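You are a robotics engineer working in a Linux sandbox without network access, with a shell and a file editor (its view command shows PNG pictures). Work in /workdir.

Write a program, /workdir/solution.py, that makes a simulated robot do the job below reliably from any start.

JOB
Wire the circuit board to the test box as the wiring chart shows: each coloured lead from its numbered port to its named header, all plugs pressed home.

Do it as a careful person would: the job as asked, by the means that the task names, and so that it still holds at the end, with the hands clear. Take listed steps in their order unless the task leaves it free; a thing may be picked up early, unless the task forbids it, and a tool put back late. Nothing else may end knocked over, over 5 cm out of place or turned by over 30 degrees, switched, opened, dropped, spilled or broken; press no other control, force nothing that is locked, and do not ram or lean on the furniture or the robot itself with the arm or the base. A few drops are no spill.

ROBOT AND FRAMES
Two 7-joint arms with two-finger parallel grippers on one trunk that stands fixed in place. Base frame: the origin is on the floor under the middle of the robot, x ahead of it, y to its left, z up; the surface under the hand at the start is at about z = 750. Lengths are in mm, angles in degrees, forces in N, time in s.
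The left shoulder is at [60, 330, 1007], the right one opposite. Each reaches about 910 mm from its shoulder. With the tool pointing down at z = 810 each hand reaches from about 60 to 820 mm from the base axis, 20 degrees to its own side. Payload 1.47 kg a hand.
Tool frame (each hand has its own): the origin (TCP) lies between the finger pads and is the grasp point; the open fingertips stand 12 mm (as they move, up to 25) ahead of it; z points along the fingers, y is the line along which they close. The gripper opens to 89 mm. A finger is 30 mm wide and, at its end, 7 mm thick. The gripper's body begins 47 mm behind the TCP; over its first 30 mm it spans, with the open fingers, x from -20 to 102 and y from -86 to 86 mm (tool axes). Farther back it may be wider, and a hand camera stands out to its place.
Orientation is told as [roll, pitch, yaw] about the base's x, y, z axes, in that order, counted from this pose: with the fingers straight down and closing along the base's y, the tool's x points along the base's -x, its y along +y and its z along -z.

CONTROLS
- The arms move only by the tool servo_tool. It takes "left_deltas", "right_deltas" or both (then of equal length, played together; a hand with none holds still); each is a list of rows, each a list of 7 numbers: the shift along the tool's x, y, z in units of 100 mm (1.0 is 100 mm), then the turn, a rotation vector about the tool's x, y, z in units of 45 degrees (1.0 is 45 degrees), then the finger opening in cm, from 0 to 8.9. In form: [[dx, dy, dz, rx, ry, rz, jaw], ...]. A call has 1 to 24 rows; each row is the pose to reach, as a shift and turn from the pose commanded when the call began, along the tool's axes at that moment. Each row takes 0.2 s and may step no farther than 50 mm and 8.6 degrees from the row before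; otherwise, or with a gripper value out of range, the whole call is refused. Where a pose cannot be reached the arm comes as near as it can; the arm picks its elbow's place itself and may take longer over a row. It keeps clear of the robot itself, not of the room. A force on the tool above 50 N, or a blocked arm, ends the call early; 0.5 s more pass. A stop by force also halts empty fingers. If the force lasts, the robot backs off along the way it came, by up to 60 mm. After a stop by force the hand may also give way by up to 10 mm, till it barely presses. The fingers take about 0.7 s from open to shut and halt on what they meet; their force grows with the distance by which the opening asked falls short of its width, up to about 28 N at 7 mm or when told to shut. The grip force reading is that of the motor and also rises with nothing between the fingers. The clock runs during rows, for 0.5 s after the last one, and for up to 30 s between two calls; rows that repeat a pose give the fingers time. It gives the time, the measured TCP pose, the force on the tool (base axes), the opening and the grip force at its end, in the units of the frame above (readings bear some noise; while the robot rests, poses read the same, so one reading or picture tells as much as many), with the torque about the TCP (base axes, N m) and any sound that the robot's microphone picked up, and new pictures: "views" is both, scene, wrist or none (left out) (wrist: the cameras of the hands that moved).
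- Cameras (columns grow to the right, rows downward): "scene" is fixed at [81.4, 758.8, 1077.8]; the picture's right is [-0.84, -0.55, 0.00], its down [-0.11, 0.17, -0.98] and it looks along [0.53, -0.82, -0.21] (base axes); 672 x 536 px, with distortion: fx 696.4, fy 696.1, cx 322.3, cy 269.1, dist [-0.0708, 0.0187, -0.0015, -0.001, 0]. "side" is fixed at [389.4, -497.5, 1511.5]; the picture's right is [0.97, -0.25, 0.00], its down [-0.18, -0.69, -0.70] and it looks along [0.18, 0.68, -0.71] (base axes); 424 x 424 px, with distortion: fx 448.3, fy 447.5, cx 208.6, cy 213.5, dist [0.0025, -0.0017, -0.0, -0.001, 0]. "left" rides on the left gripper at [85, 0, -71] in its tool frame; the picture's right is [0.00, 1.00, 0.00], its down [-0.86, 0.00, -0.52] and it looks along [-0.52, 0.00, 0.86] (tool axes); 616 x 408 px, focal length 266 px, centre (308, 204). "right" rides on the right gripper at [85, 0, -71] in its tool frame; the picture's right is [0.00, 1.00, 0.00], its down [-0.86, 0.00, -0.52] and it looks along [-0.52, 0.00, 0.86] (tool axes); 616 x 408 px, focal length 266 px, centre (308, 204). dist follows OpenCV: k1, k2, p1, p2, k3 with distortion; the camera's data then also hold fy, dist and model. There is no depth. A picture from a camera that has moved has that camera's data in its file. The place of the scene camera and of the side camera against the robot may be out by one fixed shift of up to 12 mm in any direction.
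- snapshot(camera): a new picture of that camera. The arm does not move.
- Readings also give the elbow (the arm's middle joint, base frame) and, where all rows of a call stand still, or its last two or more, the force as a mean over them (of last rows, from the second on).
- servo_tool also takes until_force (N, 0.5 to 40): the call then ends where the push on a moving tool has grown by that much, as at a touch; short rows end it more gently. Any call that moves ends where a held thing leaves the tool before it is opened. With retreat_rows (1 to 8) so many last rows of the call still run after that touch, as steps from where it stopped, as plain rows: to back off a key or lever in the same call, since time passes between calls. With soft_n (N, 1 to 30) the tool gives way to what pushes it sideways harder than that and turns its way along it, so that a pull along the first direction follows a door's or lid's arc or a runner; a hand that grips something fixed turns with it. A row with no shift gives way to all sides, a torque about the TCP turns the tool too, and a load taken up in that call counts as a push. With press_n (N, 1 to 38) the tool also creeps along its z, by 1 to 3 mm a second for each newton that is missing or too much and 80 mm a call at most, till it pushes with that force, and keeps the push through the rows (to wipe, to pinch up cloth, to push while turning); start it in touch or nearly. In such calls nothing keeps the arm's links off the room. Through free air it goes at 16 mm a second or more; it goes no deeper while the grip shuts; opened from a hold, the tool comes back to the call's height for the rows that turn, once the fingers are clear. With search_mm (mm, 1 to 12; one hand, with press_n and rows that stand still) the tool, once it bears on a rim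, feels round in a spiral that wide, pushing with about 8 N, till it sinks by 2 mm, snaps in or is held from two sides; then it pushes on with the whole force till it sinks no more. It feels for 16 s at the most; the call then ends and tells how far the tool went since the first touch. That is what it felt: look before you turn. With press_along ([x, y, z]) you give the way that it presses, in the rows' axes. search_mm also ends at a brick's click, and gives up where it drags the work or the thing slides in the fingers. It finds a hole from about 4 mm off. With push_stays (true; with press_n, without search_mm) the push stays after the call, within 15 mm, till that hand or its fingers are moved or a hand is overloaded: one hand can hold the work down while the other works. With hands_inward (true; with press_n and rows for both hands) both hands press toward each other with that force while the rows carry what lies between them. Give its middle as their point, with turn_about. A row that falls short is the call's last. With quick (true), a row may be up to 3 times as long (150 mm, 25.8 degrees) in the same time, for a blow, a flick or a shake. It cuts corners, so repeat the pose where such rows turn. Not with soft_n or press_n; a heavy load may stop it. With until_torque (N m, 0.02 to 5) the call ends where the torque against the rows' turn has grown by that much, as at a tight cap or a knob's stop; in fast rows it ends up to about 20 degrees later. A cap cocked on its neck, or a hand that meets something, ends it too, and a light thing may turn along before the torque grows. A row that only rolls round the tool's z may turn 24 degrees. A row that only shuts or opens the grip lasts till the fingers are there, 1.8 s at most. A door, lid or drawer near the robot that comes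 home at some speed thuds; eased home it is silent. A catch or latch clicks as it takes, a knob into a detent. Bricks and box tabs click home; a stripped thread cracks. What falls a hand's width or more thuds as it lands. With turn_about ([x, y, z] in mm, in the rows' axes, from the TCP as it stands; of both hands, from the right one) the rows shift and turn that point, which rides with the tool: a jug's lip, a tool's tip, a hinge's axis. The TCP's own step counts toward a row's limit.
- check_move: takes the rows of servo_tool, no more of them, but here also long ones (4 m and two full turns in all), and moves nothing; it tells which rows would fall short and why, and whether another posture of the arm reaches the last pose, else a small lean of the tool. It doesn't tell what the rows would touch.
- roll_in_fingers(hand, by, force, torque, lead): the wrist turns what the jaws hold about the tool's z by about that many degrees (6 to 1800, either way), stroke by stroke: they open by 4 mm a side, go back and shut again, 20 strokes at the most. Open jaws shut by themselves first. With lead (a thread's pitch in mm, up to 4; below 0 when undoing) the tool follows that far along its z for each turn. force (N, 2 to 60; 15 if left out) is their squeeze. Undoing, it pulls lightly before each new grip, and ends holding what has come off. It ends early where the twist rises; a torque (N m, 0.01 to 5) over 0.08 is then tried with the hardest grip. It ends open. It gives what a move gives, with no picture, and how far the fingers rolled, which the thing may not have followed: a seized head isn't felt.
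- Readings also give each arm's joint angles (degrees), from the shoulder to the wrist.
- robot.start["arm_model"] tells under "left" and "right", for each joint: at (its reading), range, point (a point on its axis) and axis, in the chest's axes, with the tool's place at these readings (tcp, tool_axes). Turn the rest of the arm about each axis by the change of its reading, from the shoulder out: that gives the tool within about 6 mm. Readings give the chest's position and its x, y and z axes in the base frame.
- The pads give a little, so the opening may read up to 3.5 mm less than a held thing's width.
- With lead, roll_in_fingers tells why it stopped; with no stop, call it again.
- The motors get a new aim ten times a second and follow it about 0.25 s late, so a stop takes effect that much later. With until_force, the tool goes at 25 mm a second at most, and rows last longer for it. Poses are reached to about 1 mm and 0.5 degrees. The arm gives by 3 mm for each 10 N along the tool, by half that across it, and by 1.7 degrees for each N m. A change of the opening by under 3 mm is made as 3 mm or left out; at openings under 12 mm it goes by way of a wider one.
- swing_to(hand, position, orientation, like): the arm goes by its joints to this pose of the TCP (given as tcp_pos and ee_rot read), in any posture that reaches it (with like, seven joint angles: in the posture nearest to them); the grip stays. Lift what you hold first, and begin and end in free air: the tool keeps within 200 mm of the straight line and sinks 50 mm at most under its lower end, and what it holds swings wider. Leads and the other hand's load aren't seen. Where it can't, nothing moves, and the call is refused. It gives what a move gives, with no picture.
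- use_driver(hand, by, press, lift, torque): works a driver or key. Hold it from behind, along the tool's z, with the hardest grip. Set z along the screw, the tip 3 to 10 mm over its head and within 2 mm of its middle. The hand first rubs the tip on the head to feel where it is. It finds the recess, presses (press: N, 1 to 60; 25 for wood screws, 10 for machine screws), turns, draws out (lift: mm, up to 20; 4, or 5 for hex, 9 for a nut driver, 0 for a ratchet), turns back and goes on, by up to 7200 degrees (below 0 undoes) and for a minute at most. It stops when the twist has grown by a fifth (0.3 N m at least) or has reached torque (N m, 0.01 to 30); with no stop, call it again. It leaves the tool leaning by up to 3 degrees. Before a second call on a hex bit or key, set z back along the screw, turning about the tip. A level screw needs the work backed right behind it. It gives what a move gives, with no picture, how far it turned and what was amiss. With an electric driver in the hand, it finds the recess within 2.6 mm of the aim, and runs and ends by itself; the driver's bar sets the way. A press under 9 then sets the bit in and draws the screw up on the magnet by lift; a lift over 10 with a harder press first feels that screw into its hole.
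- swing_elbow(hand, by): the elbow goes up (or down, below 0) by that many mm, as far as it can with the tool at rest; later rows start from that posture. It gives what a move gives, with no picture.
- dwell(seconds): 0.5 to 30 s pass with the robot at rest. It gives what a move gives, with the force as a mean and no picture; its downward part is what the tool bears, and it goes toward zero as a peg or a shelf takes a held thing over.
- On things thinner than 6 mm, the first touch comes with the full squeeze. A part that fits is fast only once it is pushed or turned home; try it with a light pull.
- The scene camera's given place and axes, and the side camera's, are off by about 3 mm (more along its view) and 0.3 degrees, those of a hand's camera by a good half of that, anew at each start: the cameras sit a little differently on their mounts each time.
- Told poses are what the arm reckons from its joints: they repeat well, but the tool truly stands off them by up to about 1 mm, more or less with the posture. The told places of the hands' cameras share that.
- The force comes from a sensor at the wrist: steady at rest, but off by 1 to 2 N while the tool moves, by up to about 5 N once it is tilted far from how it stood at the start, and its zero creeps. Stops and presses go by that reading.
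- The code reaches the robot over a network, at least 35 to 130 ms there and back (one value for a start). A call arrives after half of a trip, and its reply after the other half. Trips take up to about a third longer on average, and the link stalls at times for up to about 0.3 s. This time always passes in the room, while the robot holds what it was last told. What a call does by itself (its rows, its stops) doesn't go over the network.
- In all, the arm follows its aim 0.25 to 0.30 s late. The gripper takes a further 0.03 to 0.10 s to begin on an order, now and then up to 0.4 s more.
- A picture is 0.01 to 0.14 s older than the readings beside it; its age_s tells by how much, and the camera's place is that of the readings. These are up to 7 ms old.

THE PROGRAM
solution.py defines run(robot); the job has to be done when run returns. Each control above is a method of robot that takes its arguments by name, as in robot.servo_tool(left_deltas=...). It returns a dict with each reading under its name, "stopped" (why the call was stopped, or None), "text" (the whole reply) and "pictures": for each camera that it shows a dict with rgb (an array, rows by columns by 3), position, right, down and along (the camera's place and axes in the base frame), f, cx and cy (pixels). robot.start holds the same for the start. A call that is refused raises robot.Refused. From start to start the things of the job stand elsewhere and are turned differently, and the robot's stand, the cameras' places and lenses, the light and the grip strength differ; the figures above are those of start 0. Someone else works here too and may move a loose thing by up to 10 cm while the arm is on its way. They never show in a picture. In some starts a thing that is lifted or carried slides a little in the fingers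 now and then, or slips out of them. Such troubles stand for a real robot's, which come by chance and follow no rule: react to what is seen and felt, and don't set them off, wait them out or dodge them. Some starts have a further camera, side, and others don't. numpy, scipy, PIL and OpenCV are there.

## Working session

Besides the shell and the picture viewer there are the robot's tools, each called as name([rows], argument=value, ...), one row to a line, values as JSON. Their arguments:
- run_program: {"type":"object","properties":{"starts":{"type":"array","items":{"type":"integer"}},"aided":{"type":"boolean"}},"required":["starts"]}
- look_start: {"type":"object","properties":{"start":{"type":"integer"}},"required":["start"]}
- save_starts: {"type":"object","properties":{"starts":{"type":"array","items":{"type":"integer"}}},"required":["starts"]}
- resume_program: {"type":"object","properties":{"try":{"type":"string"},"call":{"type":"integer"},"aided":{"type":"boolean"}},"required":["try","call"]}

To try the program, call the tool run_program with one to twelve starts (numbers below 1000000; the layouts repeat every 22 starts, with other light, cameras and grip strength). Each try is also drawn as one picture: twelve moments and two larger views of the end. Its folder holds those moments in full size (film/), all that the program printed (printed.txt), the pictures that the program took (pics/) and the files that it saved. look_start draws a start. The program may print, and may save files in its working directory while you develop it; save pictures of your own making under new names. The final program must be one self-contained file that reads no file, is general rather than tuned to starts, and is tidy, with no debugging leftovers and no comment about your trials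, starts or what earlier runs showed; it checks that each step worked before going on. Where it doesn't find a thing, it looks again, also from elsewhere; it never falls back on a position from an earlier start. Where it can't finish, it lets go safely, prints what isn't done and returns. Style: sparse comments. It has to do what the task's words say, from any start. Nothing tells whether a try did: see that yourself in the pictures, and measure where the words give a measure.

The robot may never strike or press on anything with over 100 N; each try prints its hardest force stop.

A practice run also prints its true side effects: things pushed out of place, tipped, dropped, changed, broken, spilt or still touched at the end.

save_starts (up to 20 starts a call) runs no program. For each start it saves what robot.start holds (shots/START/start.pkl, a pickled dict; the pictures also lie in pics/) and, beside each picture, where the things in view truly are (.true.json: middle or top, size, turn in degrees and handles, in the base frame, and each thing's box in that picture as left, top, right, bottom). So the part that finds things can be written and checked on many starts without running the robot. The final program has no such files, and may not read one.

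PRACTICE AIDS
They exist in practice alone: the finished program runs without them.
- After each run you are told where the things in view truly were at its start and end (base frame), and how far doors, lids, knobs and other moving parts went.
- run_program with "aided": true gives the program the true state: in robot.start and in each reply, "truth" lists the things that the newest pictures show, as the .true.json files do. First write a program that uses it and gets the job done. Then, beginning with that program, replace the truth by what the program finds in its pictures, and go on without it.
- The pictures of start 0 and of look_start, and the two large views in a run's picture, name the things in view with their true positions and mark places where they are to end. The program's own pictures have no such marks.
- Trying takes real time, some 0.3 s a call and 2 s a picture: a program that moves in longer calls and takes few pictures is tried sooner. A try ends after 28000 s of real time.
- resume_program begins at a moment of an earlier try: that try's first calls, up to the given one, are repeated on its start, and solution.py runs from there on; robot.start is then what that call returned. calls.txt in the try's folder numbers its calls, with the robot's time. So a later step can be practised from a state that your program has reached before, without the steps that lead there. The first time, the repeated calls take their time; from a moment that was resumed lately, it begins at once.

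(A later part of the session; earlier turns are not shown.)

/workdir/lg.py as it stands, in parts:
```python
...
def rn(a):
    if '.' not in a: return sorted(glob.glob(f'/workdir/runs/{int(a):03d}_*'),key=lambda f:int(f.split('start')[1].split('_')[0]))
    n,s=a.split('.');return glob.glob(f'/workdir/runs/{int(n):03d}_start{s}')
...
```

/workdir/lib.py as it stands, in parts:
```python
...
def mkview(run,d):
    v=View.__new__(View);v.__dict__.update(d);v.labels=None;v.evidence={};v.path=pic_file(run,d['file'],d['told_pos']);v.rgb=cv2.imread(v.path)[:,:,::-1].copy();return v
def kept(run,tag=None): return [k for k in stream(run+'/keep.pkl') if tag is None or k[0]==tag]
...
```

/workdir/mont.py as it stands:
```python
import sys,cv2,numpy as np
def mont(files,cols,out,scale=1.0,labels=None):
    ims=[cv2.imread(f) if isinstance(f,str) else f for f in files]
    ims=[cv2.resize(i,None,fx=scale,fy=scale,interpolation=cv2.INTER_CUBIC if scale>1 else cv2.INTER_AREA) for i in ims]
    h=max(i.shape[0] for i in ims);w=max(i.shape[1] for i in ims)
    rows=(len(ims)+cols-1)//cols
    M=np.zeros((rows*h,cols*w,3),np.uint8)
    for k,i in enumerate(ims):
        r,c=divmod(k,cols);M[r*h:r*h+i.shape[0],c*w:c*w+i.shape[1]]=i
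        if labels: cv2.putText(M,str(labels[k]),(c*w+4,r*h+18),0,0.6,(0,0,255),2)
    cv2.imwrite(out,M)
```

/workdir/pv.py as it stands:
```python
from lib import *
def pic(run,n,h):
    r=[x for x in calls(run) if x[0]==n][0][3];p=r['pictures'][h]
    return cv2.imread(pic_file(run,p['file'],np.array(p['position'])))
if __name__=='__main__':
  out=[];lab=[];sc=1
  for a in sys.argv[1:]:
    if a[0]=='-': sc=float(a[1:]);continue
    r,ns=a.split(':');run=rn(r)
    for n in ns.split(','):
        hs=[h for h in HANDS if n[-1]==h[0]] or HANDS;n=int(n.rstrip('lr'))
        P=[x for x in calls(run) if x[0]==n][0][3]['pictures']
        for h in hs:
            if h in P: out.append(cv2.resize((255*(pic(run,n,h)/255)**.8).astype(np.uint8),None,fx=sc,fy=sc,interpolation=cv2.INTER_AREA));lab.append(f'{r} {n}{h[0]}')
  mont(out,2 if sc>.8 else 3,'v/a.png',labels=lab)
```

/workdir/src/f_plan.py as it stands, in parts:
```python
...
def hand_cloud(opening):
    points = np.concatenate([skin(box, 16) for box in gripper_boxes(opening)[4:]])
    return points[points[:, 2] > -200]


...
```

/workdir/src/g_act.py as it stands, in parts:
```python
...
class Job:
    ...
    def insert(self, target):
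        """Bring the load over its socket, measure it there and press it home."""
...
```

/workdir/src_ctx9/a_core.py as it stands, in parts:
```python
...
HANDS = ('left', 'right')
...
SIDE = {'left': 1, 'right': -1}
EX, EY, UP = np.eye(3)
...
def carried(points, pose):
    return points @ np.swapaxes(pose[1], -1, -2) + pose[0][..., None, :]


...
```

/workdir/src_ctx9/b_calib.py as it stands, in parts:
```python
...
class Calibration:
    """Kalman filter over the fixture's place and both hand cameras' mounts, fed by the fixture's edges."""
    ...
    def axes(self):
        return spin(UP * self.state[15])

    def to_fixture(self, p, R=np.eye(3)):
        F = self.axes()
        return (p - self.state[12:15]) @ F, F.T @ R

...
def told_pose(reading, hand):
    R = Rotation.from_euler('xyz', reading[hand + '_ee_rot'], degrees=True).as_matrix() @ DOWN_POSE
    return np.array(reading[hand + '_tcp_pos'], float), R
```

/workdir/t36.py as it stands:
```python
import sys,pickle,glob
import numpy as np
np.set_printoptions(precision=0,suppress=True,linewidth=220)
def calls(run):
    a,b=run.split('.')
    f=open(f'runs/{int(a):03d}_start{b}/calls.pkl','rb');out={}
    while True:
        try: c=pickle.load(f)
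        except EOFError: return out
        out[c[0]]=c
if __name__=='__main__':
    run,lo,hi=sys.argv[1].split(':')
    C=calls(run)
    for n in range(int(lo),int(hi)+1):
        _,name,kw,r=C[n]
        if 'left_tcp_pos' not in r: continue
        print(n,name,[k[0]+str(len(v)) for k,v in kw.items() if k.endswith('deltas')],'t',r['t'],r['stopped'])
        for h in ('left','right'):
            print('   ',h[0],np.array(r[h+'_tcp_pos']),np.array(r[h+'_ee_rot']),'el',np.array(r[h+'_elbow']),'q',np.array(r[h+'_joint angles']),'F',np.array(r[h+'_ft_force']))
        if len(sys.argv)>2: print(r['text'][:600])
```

View /workdir/runs/021_start83/film.png

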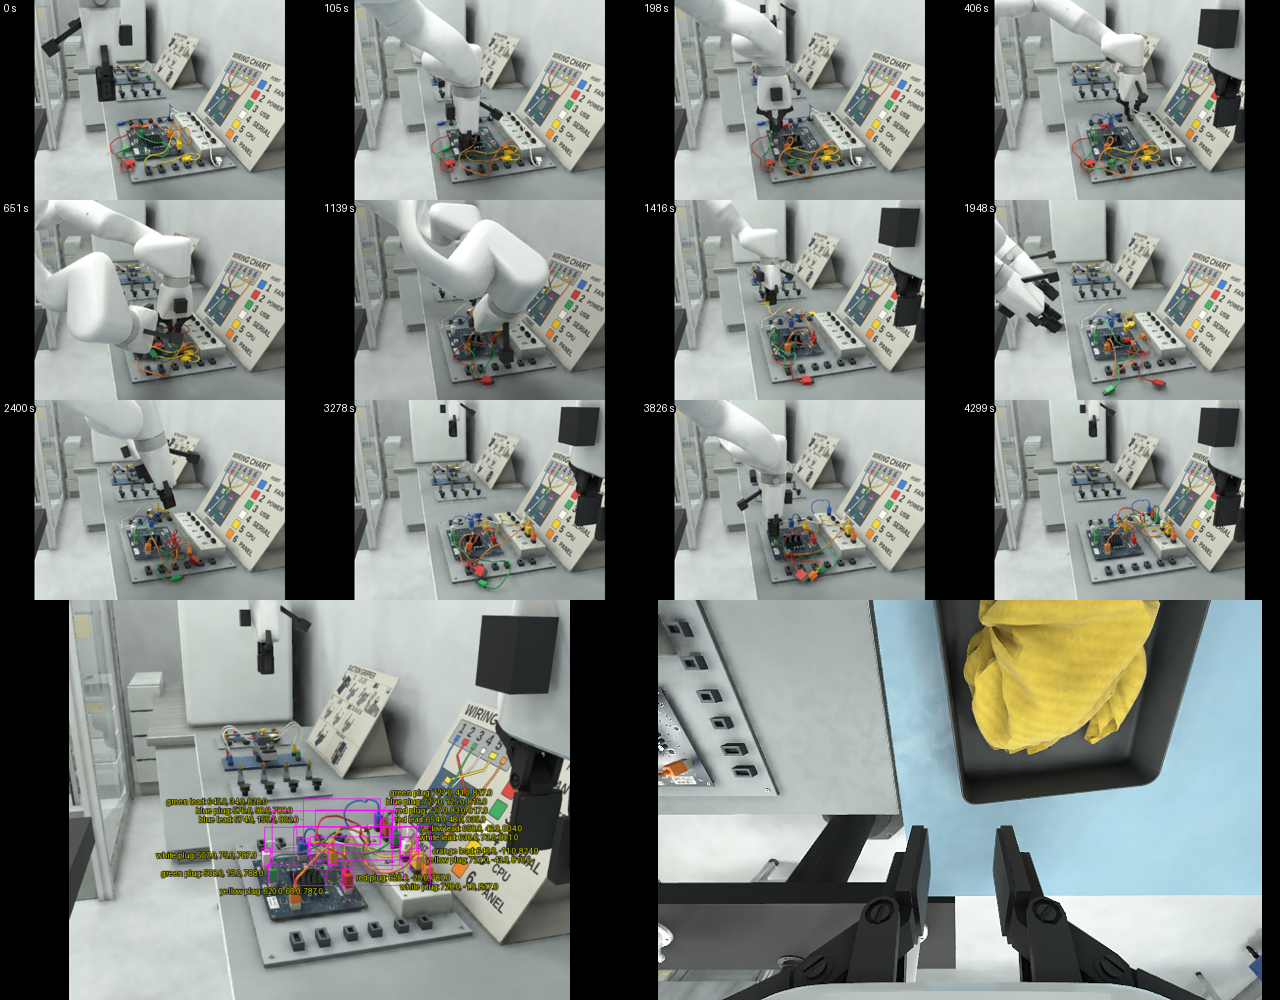

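```bash
cd /workdir && export OMP_NUM_THREADS=1 OPENBLAS_NUM_THREADS=1 && cat > t48.py <<'E'
from lib import *
run=rn(sys.argv[1]);st=kept(run,'scene')[0][2]['state'];c=Calibration();c.state=st
for n,name,kw,r in calls(run):
    if 'right_tcp_pos' not in r: continue
    for h in HANDS:
        p,R=c.to_fixture(*told_pose(r,h));P=carried(hand_cloud(32),(p,R));P=np.r_[P,[p+R[:,2]*25]]
        e=c.to_fixture(np.array(r[h+'_elbow'],float))[0]
        s=SIDE[h]*P[:,1]>float(sys.argv[2])
        if (s.any() and P[s,2].min()<float(sys.argv[3])): print(n,name,h[0],p.round(),R[:,2].round(2),'ymax',(SIDE[h]*P[:,1]).max().round(),'zmin',P[s,2].min().round(),'F',np.round(r[h+'_ft_force']),(r['stopped'] or '')[:50])
E
python t48.py 21.83 330 140 | head -40; python lg.py 21.83 -g'untwist|UNLOCK|far|get there' ; python t36.py 21.85:446:451 | cut -c1-170;  python t36.py 21.85:838:843 | cut -c1-170
```

```text
91 servo_tool l [ 12. 226. 131.] [ 0.   -0.86 -0.5 ] ymax 419.0 zmin 133.0 F [ 0. -0.  1.] 
92 servo_tool l [ 12. 226. 131.] [ 0.   -0.86 -0.5 ] ymax 419.0 zmin 133.0 F [ 0. -0.  1.] stopped in row 5 (right hand): the force on the to
95 servo_tool l [ 12. 226. 131.] [ 0.   -0.86 -0.5 ] ymax 419.0 zmin 133.0 F [ 0. -0.  1.] 
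96 servo_tool l [ 12. 226. 131.] [ 0.   -0.86 -0.5 ] ymax 419.0 zmin 133.0 F [ 0. -0.  1.] 
97 servo_tool l [ 12. 226. 131.] [ 0.   -0.86 -0.5 ] ymax 419.0 zmin 133.0 F [ 0. -0.  1.] 
99 servo_tool l [ 12. 226. 131.] [ 0.   -0.86 -0.5 ] ymax 419.0 zmin 133.0 F [ 0. -0.  1.] 
101 servo_tool l [ 12. 226. 131.] [ 0.   -0.86 -0.5 ] ymax 419.0 zmin 133.0 F [ 0. -0.  1.] 
102 servo_tool l [ 12. 226. 131.] [ 0.   -0.86 -0.5 ] ymax 419.0 zmin 133.0 F [0. 0. 0.] 
103 servo_tool l [ 12. 226. 131.] [ 0.   -0.86 -0.5 ] ymax 419.0 zmin 133.0 F [0. 0. 1.] 
104 servo_tool l [ 12. 226. 131.] [ 0.   -0.86 -0.5 ] ymax 419.0 zmin 133.0 F [0. 0. 1.] 
105 servo_tool l [ 12. 226. 131.] [ 0.   -0.86 -0.5 ] ymax 419.0 zmin 133.0 F [0. 0. 1.] stopped in row 5 (right hand): the force on the to
106 servo_tool l [ 12. 226. 131.] [ 0.   -0.86 -0.5 ] ymax 419.0 zmin 133.0 F [0. 0. 1.] 
107 servo_tool l [ 12. 226. 131.] [ 0.   -0.86 -0.5 ] ymax 419.0 zmin 133.0 F [0. 0. 1.] 
110 servo_tool l [ 11. 226. 131.] [ 0.   -0.86 -0.5 ] ymax 419.0 zmin 134.0 F [0. 0. 1.] 
111 servo_tool l [ 11. 226. 131.] [ 0.   -0.86 -0.5 ] ymax 419.0 zmin 134.0 F [0. 0. 1.] stopped in row 2 (right hand): the force on the to
113 servo_tool l [ 12. 226. 131.] [ 0.   -0.86 -0.5 ] ymax 419.0 zmin 134.0 F [ 0. -0.  1.] 
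114 servo_tool l [ 12. 226. 131.] [ 0.   -0.86 -0.5 ] ymax 419.0 zmin 134.0 F [0. 0. 1.] 
115 servo_tool l [ 12. 226. 131.] [ 0.   -0.86 -0.5 ] ymax 419.0 zmin 134.0 F [0. 0. 1.] 
116 servo_tool l [ 12. 226. 131.] [ 0.   -0.86 -0.5 ] ymax 419.0 zmin 134.0 F [0. 0. 1.] 
174 servo_tool r [  51. -179.  149.] [-0.01  0.99 -0.17] ymax 381.0 zmin 130.0 F [0. 0. 1.] 
175 servo_tool r [  49. -179.  149.] [-0.    0.98 -0.17] ymax 381.0 zmin 131.0 F [0. 0. 1.] 
176 servo_tool r [  49. -179.  149.] [-0.    0.98 -0.17] ymax 381.0 zmin 131.0 F [-0.  0.  1.] 
177 servo_tool r [  49. -179.  149.] [-0.    0.98 -0.17] ymax 381.0 zmin 131.0 F [0. 0. 1.] 
178 servo_tool r [  49. -179.  149.] [-0.    0.98 -0.17] ymax 381.0 zmin 131.0 F [-0.  0.  1.] 
179 servo_tool r [  49. -179.  149.] [-0.    0.98 -0.17] ymax 381.0 zmin 131.0 F [-0.  0.  1.] 
180 servo_tool r [  49. -179.  149.] [-0.    0.98 -0.17] ymax 381.0 zmin 131.0 F [ 2. -0.  1.] 
181 servo_tool r [  49. -179.  149.] [-0.    0.98 -0.17] ymax 381.0 zmin 131.0 F [-0.  0.  1.] 
182 servo_tool r [  50. -293.  215.] [-0.    0.98 -0.18] ymax 495.0 zmin 121.0 F [-0.  0.  1.] 
326 servo_tool r [ -55. -282.   67.] [ 0.01  0.05 -1.  ] ymax 394.0 zmin 121.0 F [-0.  0.  1.] 
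327 servo_tool r [ -54. -280.   28.] [ 0.01  0.05 -1.  ] ymax 392.0 zmin 82.0 F [-0.  0.  1.] 
328 servo_tool r [ -55. -281.   28.] [ 0.01  0.05 -1.  ] ymax 393.0 zmin 82.0 F [-0.  0.  1.] 
329 servo_tool r [ -55. -281.   28.] [ 0.01  0.05 -1.  ] ymax 393.0 zmin 82.0 F [-0.  0.  0.] 
330 servo_tool r [ -55. -281.   28.] [ 0.01  0.05 -1.  ] ymax 393.0 zmin 82.0 F [0. 0. 1.] 
331 servo_tool r [ -55. -281.   63.] [ 0.01  0.05 -1.  ] ymax 393.0 zmin 117.0 F [0. 0. 0.] 
418 servo_tool l [-26. 292.  99.] [-0.   -0.01 -1.  ] ymax 351.0 zmin 113.0 F [0. 0. 0.] 
419 servo_tool l [-26. 292.  70.] [ 0.  0. -1.] ymax 351.0 zmin 84.0 F [1. 0. 0.] 
420 servo_tool l [-25. 292.  28.] [ 0.  0. -1.] ymax 351.0 zmin 42.0 F [0. 0. 0.] 
421 servo_tool l [-26. 292.  29.] [ 0.  0. -1.] ymax 351.0 zmin 43.0 F [1. 0. 0.] 
422 servo_tool l [-26. 292.  63.] [ 0.  0. -1.] ymax 351.0 zmin 77.0 F [ 0.  0. -0.] 
473 servo_tool r [ -65. -285.   97.] [ 0. -0. -1.] ymax 346.0 zmin 131.0 F [-0.  0.  0.] 
== 021_start83
7 untwist right [126.7 -23.8 -128.9 78.1 -18.3 86.5 -3.7]
36 untwist left [118.2 -26. -123. 78.2 -21.5 87.1 -6.8]
65 untwist right [122.1 -27.5 -120.3 77.4 -23.3 88.5 -0.3]
148 untwist left [119.4 -24.3 -125.7 78.9 -19.5 86.6 -7.4]
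149 untwist right [122.6 -26.3 -121.9 78. -22.3 87.7 -1.]
218 untwist left [122.2 -22.8 -130.1 78.9 -17.3 85.8 -9.]
281 untwist right [121.5 -27.7 -119.4 77.3 -23.8 88.6 -0.5]
296 untwist left [124.5 -22.8 -133.1 77.9 -16.2 86.5 -9.8]
307 untwist right [121.7 -27.1 -120.6 77.9 -22.7 87.6 -1.]
323 untwist left [117.5 -27.2 -120.8 77.2 -23.3 88.3 -5.9]
365 untwist right [120.1 -28.3 -117.6 78.1 -24.7 87.9 0.1]
382 untwist left [126.2 -21.6 -136. 78.6 -14.8 85.7 -10.9]
416 untwist right [123.5 -24.8 -124.3 78.7 -20.3 86.8 -2.1]
442 untwist right [124.1 -25. -124.9 78.1 -20.2 87.1 -2.4]
455 untwist left [120.9 -23.9 -127.7 78.7 -18.9 86.2 -8.2]
471 untwist right [123. -25.2 -123.3 78.6 -20.9 86.9 -2.1]
516 untwist left [117.7 -26.3 -122.4 77.8 -21.6 87.4 -6.8]
531 untwist right [125.6 -25.1 -126.7 77.8 -19.8 86.7 -2.8]
547 untwist left [111.5 -33.2 -108.3 77.1 -31.3 91.2 -0.8]
563 untwist right [123.2 -26.5 -122.2 77.7 -22.4 87.7 -1.1]
609 untwist left [118.3 -26.1 -123. 78. -21.5 87.3 -6.7]
638 untwist right [125.6 -24.4 -126.7 77.8 -19.5 87.1 -2.9]
670 untwist right [125.5 -23.9 -127.4 78.5 -18.6 86.3 -3.3]
686 untwist left [111.6 -32.3 -110. 77.7 -29.9 89.9 -2.2]
698 untwist right [125.7 -24.6 -126.9 78. -19.6 86.8 -2.9]
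737 untwist right [120.5 -27.2 -119.2 78.6 -23.3 87.2 -0.8]
758 untwist left [124.8 -22.3 -133.7 78.2 -16.1 86. -10.]
798 untwist right [120.2 -27.2 -118.6 78.8 -23.4 87.5 -0.3]
821 untwist left [118.2 -26.2 -122.7 77.8 -21.8 87.3 -6.7]
899 untwist right [121.8 -26.6 -120.9 78.2 -22.6 87.4 -1.]
911 untwist left [115.6 -28. -118.3 77.9 -24.2 88.2 -5.]
926 untwist right [123.6 -25. -124. 78.6 -20.5 86.8 -2.2]
999 untwist left [117.4 -26.2 -122. 78. -21.9 87.6 -6.6]
1000 untwist right [123.4 -25.4 -123.6 78.3 -21.1 86.9 -1.9]
1062 untwist left [118.4 -26.3 -123. 77.7 -21.6 87.6 -6.7]
1063 untwist right [122.4 -25.8 -122.2 78.6 -21.5 87. -1.8]
1065 SETBACK the hand did not get there
1115 untwist left [117.6 -25.7 -122.5 78.4 -21.3 87. -6.7]
1129 untwist right [122.3 -26.8 -121.4 77.8 -22.6 87.8 -1.1]
1144 untwist left [117.8 -25.6 -122.7 78.4 -21.5 86.9 -6.9]
1212 untwist left [116.8 -27.3 -120.1 77.6 -23.5 88.4 -5.5]
1213 untwist right [121.9 -27.3 -119.9 77.7 -23.6 88.1 -0.2]
1314 untwist left [118.2 -25.6 -123.5 78.2 -21.1 87.2 -6.9]
1315 untwist right [120.2 -27.3 -118.6 78.7 -23.4 87.5 -0.2]
1356 untwist left [117.8 -25.8 -122.7 78.4 -21.6 87.1 -6.4]
1357 untwist right [117.5 -31.6 -111.3 77.4 -29.2 90.1 2.8]
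1380 untwist left [116.5 -26.1 -121.2 78.9 -21.8 86.8 -6.6]
1381 untwist right [116.8 -32. -110.1 77.6 -29.8 90.2 3.2]
446 servo_tool ['l2'] t 1521.0 None
    l [613.  97. 953.] [ 53.  82. 145.] el [ 263.  299. 1222.] q [  13.   34.  -17.  104.   94.   93. -131.] F [0. 1. 0.]
    r [609.  44. 949.] [95.  6.  0.] el [ 296. -456.  876.] q [ -39.  118.   96.  102.  -35.   32. -160.] F [ 2. -1. -0.]
447 servo_tool ['l4'] t 1522.6 None
    l [614.  97. 953.] [ 53.  82. 145.] el [ 264.  300. 1222.] q [  13.   34.  -17.  104.   94.   93. -131.] F [-0. -0.  0.]
    r [609.  44. 949.] [95.  6.  0.] el [ 296. -456.  876.] q [ -39.  118.   96.  102.  -35.   32. -160.] F [ 2. -0.  0.]
448 servo_tool ['r3'] t 1524.0 None
    l [614.  98. 953.] [ 53.  82. 145.] el [ 264.  300. 1222.] q [  13.   34.  -17.  104.   94.   93. -131.] F [0. 1. 0.]
    r [610.  43. 949.] [95.  6.  0.] el [ 296. -456.  876.] q [ -39.  118.   96.  102.  -35.   31. -160.] F [ 2. -1.  0.]
449 servo_tool ['r4'] t 1525.7 stopped in row 1 (right hand): the arm was blocked (forearm on something outside); the commanded pose is now the measured one
    l [614.  97. 953.] [ 53.  82. 145.] el [ 264.  299. 1222.] q [  13.   34.  -17.  104.   94.   93. -131.] F [0. 1. 0.]
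    r [607.  28. 954.] [95.  6.  1.] el [ 290. -467.  876.] q [ -42.  118.   96.  104.  -35.   33. -160.] F [ 2. -1.  0.]
450 servo_tool ['l15'] t 1529.3 None
    l [ 586.  522. 1067.] [ -0.  -0. 180.] el [ 215.  320. 1261.] q [ 19.  24. -53.  78.  19.  87. -32.] F [ 0.  0. -0.]
    r [607.  28. 954.] [95.  6.  1.] el [ 290. -467.  876.] q [ -42.  118.   96.  104.  -35.   33. -160.] F [ 2. -1.  0.]
451 servo_tool ['r4'] t 1530.7 stopped in row 1 (right hand): the arm was blocked (forearm on something outside); the commanded pose is now the measured one
    l [ 586.  522. 1067.] [  0.  -0. 180.] el [ 215.  320. 1261.] q [ 19.  24. -52.  78.  19.  87. -32.] F [0. 0. 0.]
    r [605.  18. 956.] [95.  5.  1.] el [ 286. -473.  876.] q [ -44.  118.   96.  104.  -35.   34. -161.] F [ 2. -1.  0.]
838 servo_tool ['r24'] t 2602.7 None
    l [ 586.  522. 1068.] [  0.  -0. 180.] el [ 219.  316. 1258.] q [ 21.  26. -56.  78.  21.  88. -33.] F [ 1.  0. -0.]
    r [656.  45. 908.] [ -0. -55.  75.] el [ 261. -275. 1219.] q [11. 35. 17. 95. 69. 34. 72.] F [ 2. -1.  1.]
839 servo_tool ['l13', 'r13'] t 2606.7 None
    l [679. 132. 937.] [   0.  -15. -105.] el [ 270.  202. 1175.] q [ 41.  49. -51.  66.  51.  86.  68.] F [1. 0. 0.]
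    r [656.  45. 908.] [ -0. -55.  76.] el [ 261. -275. 1219.] q [11. 35. 17. 95. 69. 34. 72.] F [ 2. -1.  0.]
840 servo_tool ['l24'] t 2613.0 stopped in row 23 (left hand): the arm was blocked; the commanded pose is now the measured one
    l [679. 126. 903.] [ 121.   34. -176.] el [354. 353. 968.] q [ -5.  87.   2.  39.  99. 118. -67.] F [1. 1. 1.]
    r [656.  45. 908.] [ -0. -55.  76.] el [ 261. -275. 1219.] q [11. 35. 17. 95. 69. 34. 72.] F [ 2. -1.  1.]
841 servo_tool ['l10'] t 2614.0 stopped in row 2 (left hand): the arm was blocked; the commanded pose is now the measured one
    l [681. 128. 911.] [ 125.   37. -172.] el [353. 353. 962.] q [ -5.  89.   4.  36. 100. 119. -69.] F [1. 0. 0.]
    r [656.  44. 908.] [ -0. -55.  76.] el [ 261. -275. 1219.] q [11. 35. 17. 95. 69. 34. 72.] F [ 2. -1.  1.]
842 servo_tool ['l3'] t 2615.2 None
    l [681. 129. 912.] [ 125.   37. -172.] el [353. 353. 960.] q [ -5.  89.   4.  36. 100. 119. -69.] F [1. 0. 0.]
    r [656.  45. 908.] [ -0. -55.  76.] el [ 261. -275. 1219.] q [11. 35. 17. 95. 69. 34. 72.] F [ 2. -1.  1.]
843 servo_tool ['l4'] t 2616.2 stopped in row 1 (left hand): the arm was blocked (forearm on something outside); the commanded pose is now the measured one
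    l [683. 131. 913.] [ 125.   37. -172.] el [352. 353. 954.] q [ -5.  90.   4.  33. 100. 119. -68.] F [1. 0. 0.]
    r [656.  45. 908.] [ -0. -55.  76.] el [ 261. -275. 1219.] q [11. 35. 17. 95. 69. 34. 72.] F [ 2. -1.  0.]
```

```bash
cd /workdir && export OMP_NUM_THREADS=1 OPENBLAS_NUM_THREADS=1 && python lg.py 21.85 -r421:470 -a -w170 | cut -c1-170; python lg.py 21.85 -r828:860 -a -w170; cat > t49.py <<'E'
from lib import *
run=rn(sys.argv[1]);ims=[];lab=[]
for _,n,d in kept(run,'scene'):
    v=min([v for v in d['views'] if v['hand']=='right'],key=lambda v:v['pos'][1]);V=mkview(run,v)
    K=np.array([[V.f,0,V.centre[0]],[0,V.f,V.centre[1]],[0,0,1]]);s=2.5
    H=K@V.axes.T@np.stack([-EY*s,-EX*s,[300,-150,float(sys.argv[2])]-V.pos],1)
    ims.append(cv2.warpPerspective(V.rgb[...,::-1].copy(),H,(150,190),flags=cv2.WARP_INVERSE_MAP|cv2.INTER_LINEAR));lab.append(str(n))
mont(ims,10,'v/a.png',labels=lab)
E
python t49.py 21.83 80
```

```text
== 021_start85
421 go None l [0.1 -0.8 -0.8] [42. 43. -48. 67. 39. 80. -3.] r [0.7 -0.6 0.5] [-19. 61. 79. 62. -55. 87. 42.]
421 shares [0.6 0.6 0.8 0.8 0.6 0.7 0.5 0.6]
421 seated? FAN [-0. 0.4 0.3] 3.15 0.69
421 seated? POWER [-0.1 0.1 0.6] 2.01 0.84
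421 seated? USB [0.8 2.4 1.7] 11.99 0.79
421 seated? CPU [0.2 -0.1 -0.4] 1.01 0.95
421 seated? port 5 [0. -1. -1.] 2.27 0.94
421 seated? PANEL [0.7 -0.1 0.6] 4.58 0.92
421 survey [2, 2, 2, 2, 2, 2] 6 []
421 STEP 12 6.6 l blue [-46.8 72.7 21.5] pass twice w16 o29 a90 r-20 f12 ang90 tilt1 roll0 [4.1 6.2 6.6 7.4 7.8 9.6 9.8 10.4]
422 go None l [-0.3 0.2 0.2] [78. 30. -58. 112. 32. 56. 22.] r [-0.3 0. 0.9] [-66. 50. 93. 75. -52. 102. 14.]
422 near 0.61 fit 0.79 0.73 [-0. -0.1 0.1] [0.1 -0.2 0.5]
424 down None [0.4 -0.6 -0.3] [0.3 0.2 0.5]
426 stage 2.0 0.0 [0.3 0.2 0.5]
427 shut 16.1 [16.] [97.] [0.4 0.5 0.4] None
428 carry None [0.1 0.2 -0.2] [0.5 0.3 0.] 16.1 [74. 32. -54. 113. 35. 51. 20.]
428 way pass twice {'direct': inf, 'pass': inf, 'pass twice': 5.2, 'shift': 12.7}
428 handover 2.73 [0. 50. 150.] [0.2 -0.5 0.8] entry [30. 0. -3.] area [128.] [180.] [12.]
429 carry None [0.6 0.2 1.1] [0.3 0.5 0.3] 16.1 [21. 58. -32. 67. 75. 120. 72.]
430 go None r [-1.5 -0.2 -0.3] [-23. 85. 105. 84. -60. 82. -85.] l [0. -0.2 0.] [21. 58. -32. 66. 75. 120. 72.]
430 held [0.5 0.8] 0.1 fit 0.65 173.21 [-1.2 0.5 -0.2] [0. -0.8 0.1]
432 in None [-1.1 -0.4 -0.] [152.]
435 stage 2.1 0.4 [0.9 -0.2 -0.3]
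436 took 12.1 [12.] [2.4 1.6 0.] None
438 let go None [0. -0.2 0.1] [40. 156.7 224.7] [-0.1 0.8 -1.1]
439 go None l [0.8 -0.5 -1.2] [24. 28. -60. 78. 24. 88. -35.]
439 way pass {'direct': inf, 'pass': 3.2, 'pass twice': inf, 'shift': 12.7}
439 handover 8.0 [50. 50. 200.] [-0. -1. -0.1] entry [30. 0. -3.] area [95.5] [10.] [16.]
440 carry None [0.3 0.1 1.8] [1.6 -0.9 -0.1] 12.1 [-39. 118. 96. 102. -35. 32. -160.]
441 go None l [0.2 1. 0.2] [6. 38. -17. 101. 96. 105. -130.] r [-0.4 -0.1 -0.6] [-39. 118. 96. 102. -35. 32. -160.]
441 held [0.7 0.7] 0.1 fit 0.77 317.38 [-0.9 -0.2 2.7] [0.7 2.3 -0.2]
443 in None [-1.2 -0.3 0.5] [132.]
446 stage 2.0 0.0 [0.3 0.7 0.2]
447 took 16.5 [16.] [-0.2 -0.1 0.2] None
449 let go STOP the arm was blocked (forearm on [0.1 -0.2 0.] [43.9 7.4 204.] [-2.1 105.7 -36.3]
450 HEARD: POP
450 go None l [-0. 0.8 0.2] [19. 24. -53. 78. 19. 87. -32.]
451 let go STOP the arm was blocked (forearm on [0.3 0. -0.1] [42.3 -2.4 206.5] [-3.7 95.9 -33.8]
452 go None l [-0.1 0.2 -0.2] [19. 24. -53. 78. 19. 87. -32.]
453 let go STOP the arm was blocked; the command [0.1 0. -0.1] [41.2 -15.2 208.4] [-4.8 83.1 -31.9]
454 go None l [-0.1 0.2 -0.2] [19. 24. -53. 78. 19. 87. -32.]
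455 let go STOP the arm was blocked (forearm on [0.1 0. 0.] [39.6 -22.8 208.8] [-6.4 75.5 -31.5]
456 go None l [-0.1 0.3 -0.2] [19. 24. -53. 78. 19. 87. -32.]
457 let go STOP the arm was blocked (forearm on [0.2 0. -0.2] [41.3 -29.4 212.1] [-4.7 68.9 -28.2]
458 go None l [-0.1 0.5 -0.3] [19. 24. -53. 78. 19. 87. -32.]
459 let go STOP the arm was blocked (forearm on [0.1 -0.1 -0.1] [41. -34.1 208.] [-5. 64.2 -32.3]
460 go None l [-0.1 0.3 -0.2] [19. 24. -53. 78. 19. 87. -32.]
462 go None r [0.4 -0.5 -0.2] [-56. 26. 56. 78. -21. 87. -2.]
462 way direct {'direct': 5.0, 'pass': inf, 'pass twice': 5.3, 'shift': 12.7}
462 seat left port 1 tool [[1.0, 0.0, 0.0], [0.0, 0.0, -1.0]]
463 carry None [1.5 0.4 0.6] [0.4 0.4 -0.2] 16.5 [31. 60. -34. 47. 30. 79. 7.]
464 go None r [-2.4 -0.1 -1.1] [-34. 58. 68. 106. 9. 11. 13.] l [0.1 0.3 -0.1] [31. 60. -34. 47. 30. 79. 7.]
464 held [0.5 0.5] 0.5 fit 0.77 290.31 [1.4 0. 1.2] [-0.1 -3.2 -0.]
464 area [117.9] angle [3.2] cost 3.16
== 021_start85
828 carry None [0.7 -0.1 0.4] [0.9 0. 0.2] 11.7 [22. 41. -16. 87. 79. 72. -123.]
829 go None r [-1.7 -1.6 1.9] [-16. 40. 39. 88. 45. 52. -104.] l [-1.3 -1.1 -1.2] [22. 41. -16. 88. 79. 72. -123.]
829 held [0.7 0.5] 0.1 fit 0.44 92.72 [0.5 -0.1 -0.] [-0.2 -1.2 0.]
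831 in None [0.2 0.6 0.2] [149.5]
833 stage 2.3 0.7 [2.9 -1.1 0.2]
834 took 12.3 [12.] [4.3 -1. 0.4] None
836 let go None [0.1 0.1 -0.2] [100.1 114.8 236.4] [0.5 -0.7 0.5]
837 go None l [0.2 0.7 0.3] [21. 26. -56. 78. 21. 88. -33.]
837 way pass twice {'direct': inf, 'pass': inf, 'pass twice': 6.3, 'shift': 9.7}
837 handover 3.97 [100. 50. 150.] [0.2 0.9 -0.3] entry [30. 0. -3.] area [96.] [90.] [12.]
838 carry None [-0.1 -0. -0.3] [2.1 -1.2 0.6] 12.1 [11. 35. 17. 95. 69. 34. 72.]
839 go None l [0.4 1.6 -0.5] [41. 49. -51. 66. 51. 86. 68.] r [-0. 0.1 0.] [11. 35. 17. 95. 69. 34. 72.]
839 held [0.6 0.5] 0.1 fit 0.09 54.67 [8.2 -0. 6.7] [0. -27.6 0.1]
841 in STOP the arm was blocked; the command [-45.6 1.7 -15.4] [127.3]
843 let go STOP the arm was blocked (forearm on [-0.1 -0. 0.] [120.1 110.5 163.6] [29.5 -100.2 -2.8]
844 let go STOP the arm was blocked; the command [0.4 -0.2 0.6] [120.4 110.9 163.9] [29.8 -99.8 -2.5]
845 let go STOP the arm was blocked; the command [0.1 0.1 0.] [121.6 112.7 165.] [31. -98. -1.4]
846 let go STOP the arm was blocked (forearm on [0.2 0. 0.2] [122.6 114.3 167.] [32. -96.4 0.6]
847 let go STOP the arm was blocked; the command [-0.2 0.1 0.2] [124. 116.9 167.] [33.4 -93.8 0.6]
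848 let go STOP the arm was blocked (forearm on [-0.2 -0. 0.1] [124.6 118.4 167.5] [34. -92.3 1.1]
849 go None l [0.4 -0.7 0.] [22. 26. -57. 78. 22. 88. -34.]
849 way shift {'direct': inf, 'pass': inf, 'pass twice': inf, 'shift': 9.7}
849 SETBACK the plug was not seated
849 lay down [-73.1 229. 47.]
850 carry None [-0.7 0.3 -0.] [1.1 -1. 0.3] 12.1 [49. 51. 1. 70. 20. 48. 118.]
851 carry None [0.6 -0.4 0.5] [1.3 -0.8 0.4] 12.1 [49. 53. 1. 71. 20. 45. 117.]
853 let go None [0.2 -0.1 -0.1] [-66.3 192.7 181.5] [0.4 -0.2 -0.5]
854 go None l [1.5 -0. -1.5] [62. 5. -42. 121. 10. 35. 15.] r [-0.1 -0.2 -0.9] [26. 6. -1. 118. 3. 35. 24.]
855 go None l [0.5 -0. -0.2] [38. -30. -9. 166. -83. 17. 109.] r [0.3 0.7 0.7] [5. -29. 32. 164. -55. 5. 97.]
856 go None l [0.2 -0.6 0.8] [69. -38. -63. 148. -37. 26. 38.] r [-0.8 -0.3 -0.1] [62. -26. -49. 150. -15. 19. 28.]
857 go None l [-0.2 -0.1 0.8] [160. -47. -123. 68. -33. 77. 31.] r [0.3 0.1 -0.1] [45. 47. -51. 63. 43. 82. -0.]
857 shares [0.7 0.6 0.7 0.8 0.7 0.7 0.6 0.7]
858 go None l [-0.3 -2. 0.2] [113. -29. -114. 79. -27. 88. -3.]
858 untwist left [113.2 -29.1 -114.2 78.6 -26.6 88.4 -3.3]
859 seated? port 1 [0.5 -0.3 -0.5] 1.87 0.76
859 seated? FAN [-0.3 0.3 0.4] 2.25 0.65
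859 seated? POWER [-0.1 0.2 0.7] 1.04 0.84
859 seated? port 2 [0.4 0.9 -1.3] 2.32 0.87
859 seated? USB [0.4 2.1 1.9] 10.81 0.8
859 seated? port 3 [-0.4 0.1 -1.5] 4.47 0.78
859 seated? SERIAL [0. 0.2 -0.6] 1.21 0.78
859 seated? CPU [0.1 0.2 -0.3] 1.23 0.92
859 seated? port 5 [-0. -0.6 -0.9] 2.0 0.95
859 seated? PANEL [0.7 -0. 0.5] 4.24 0.92
859 seated? port 6 [-0.2 -0.2 -0.8] 0.89 0.91
859 survey [2, 2, 2, 2, 2, 2] 11 []
859 STEP 24 7.1 r white [-77.5 244.6 19.7] direct w16 o24 a123 r-48 f7 ang20 tilt20 roll0 [7.1 8. 8.1 10.2 11.3 11.6]
860 go None r [0.3 0.4 0.6] [93. 59. -53. 72. 32. 55. 28.] l [0.9 0.1 0.4] [-19. 17. -1. 79. 0. 84. -20.]
860 near 0.64 fit 0.69 0.86 [-0.1 -0.1 0.2] [-0.4 -0. -0.4]
```

View /workdir/v/a.png

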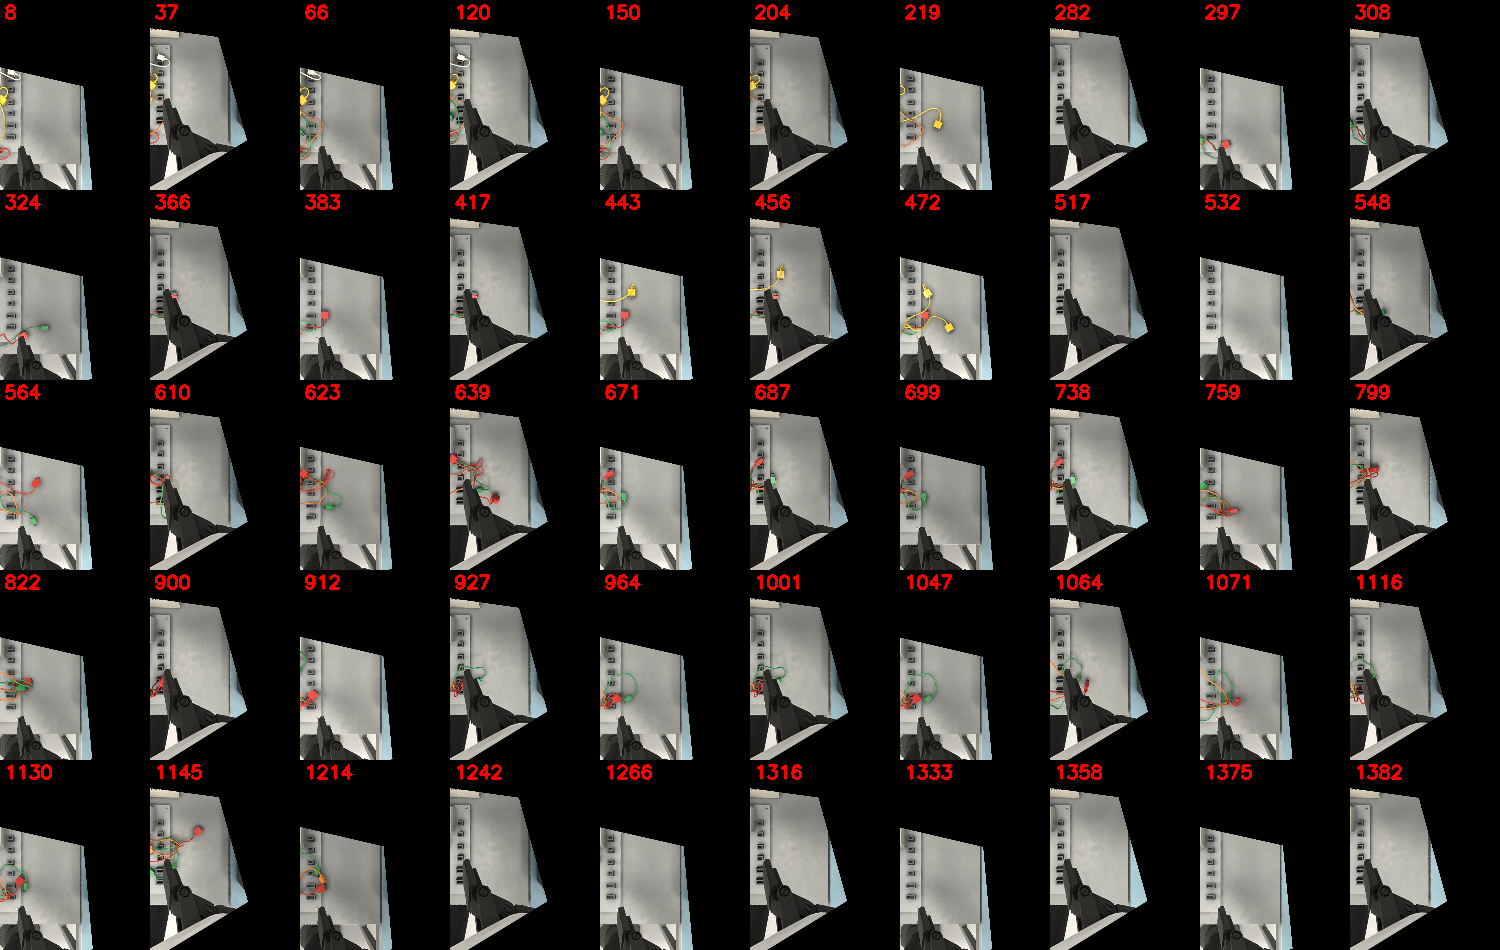

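```bash
cd /workdir && export OMP_NUM_THREADS=1 OPENBLAS_NUM_THREADS=1 && cat > t50.py <<'E'
from lib import *
from pv import pic
run=rn(sys.argv[1]);ims=[];lab=[]
for n,name,kw,r in calls(run):
    p=r['pictures'].get('right')
    if p and p['position'][1]<-430 and n:
        ims.append(cv2.resize(pic(run,n,'right'),None,fx=.33,fy=.33,interpolation=cv2.INTER_AREA));lab.append(str(n))
mont(ims,7,'v/a.png',labels=lab)
E
python t50.py 21.83; python - <<'E'
import sys;sys.path.insert(0,'/workdir')
from lib import *
run=rn('21.83')
for n,name,kw,r in calls(run):
    if 'right_elbow' in r and r['right_elbow'][2]<1080: print(n,np.round(r['right_elbow']),np.round(r['right_tcp_pos']),np.round(r['right_ee_rot']),np.round(r['right_joint angles']))
E
```

```text
409 [  90.  -41. 1073.] [501. 299. 794.] [  -0.   40. -160.] [ 92.  70. -50.  75.  33.  22.  33.]
410 [  90.  -41. 1073.] [501. 299. 794.] [  -0.   40. -160.] [ 92.  70. -50.  75.  33.  22.  33.]
```

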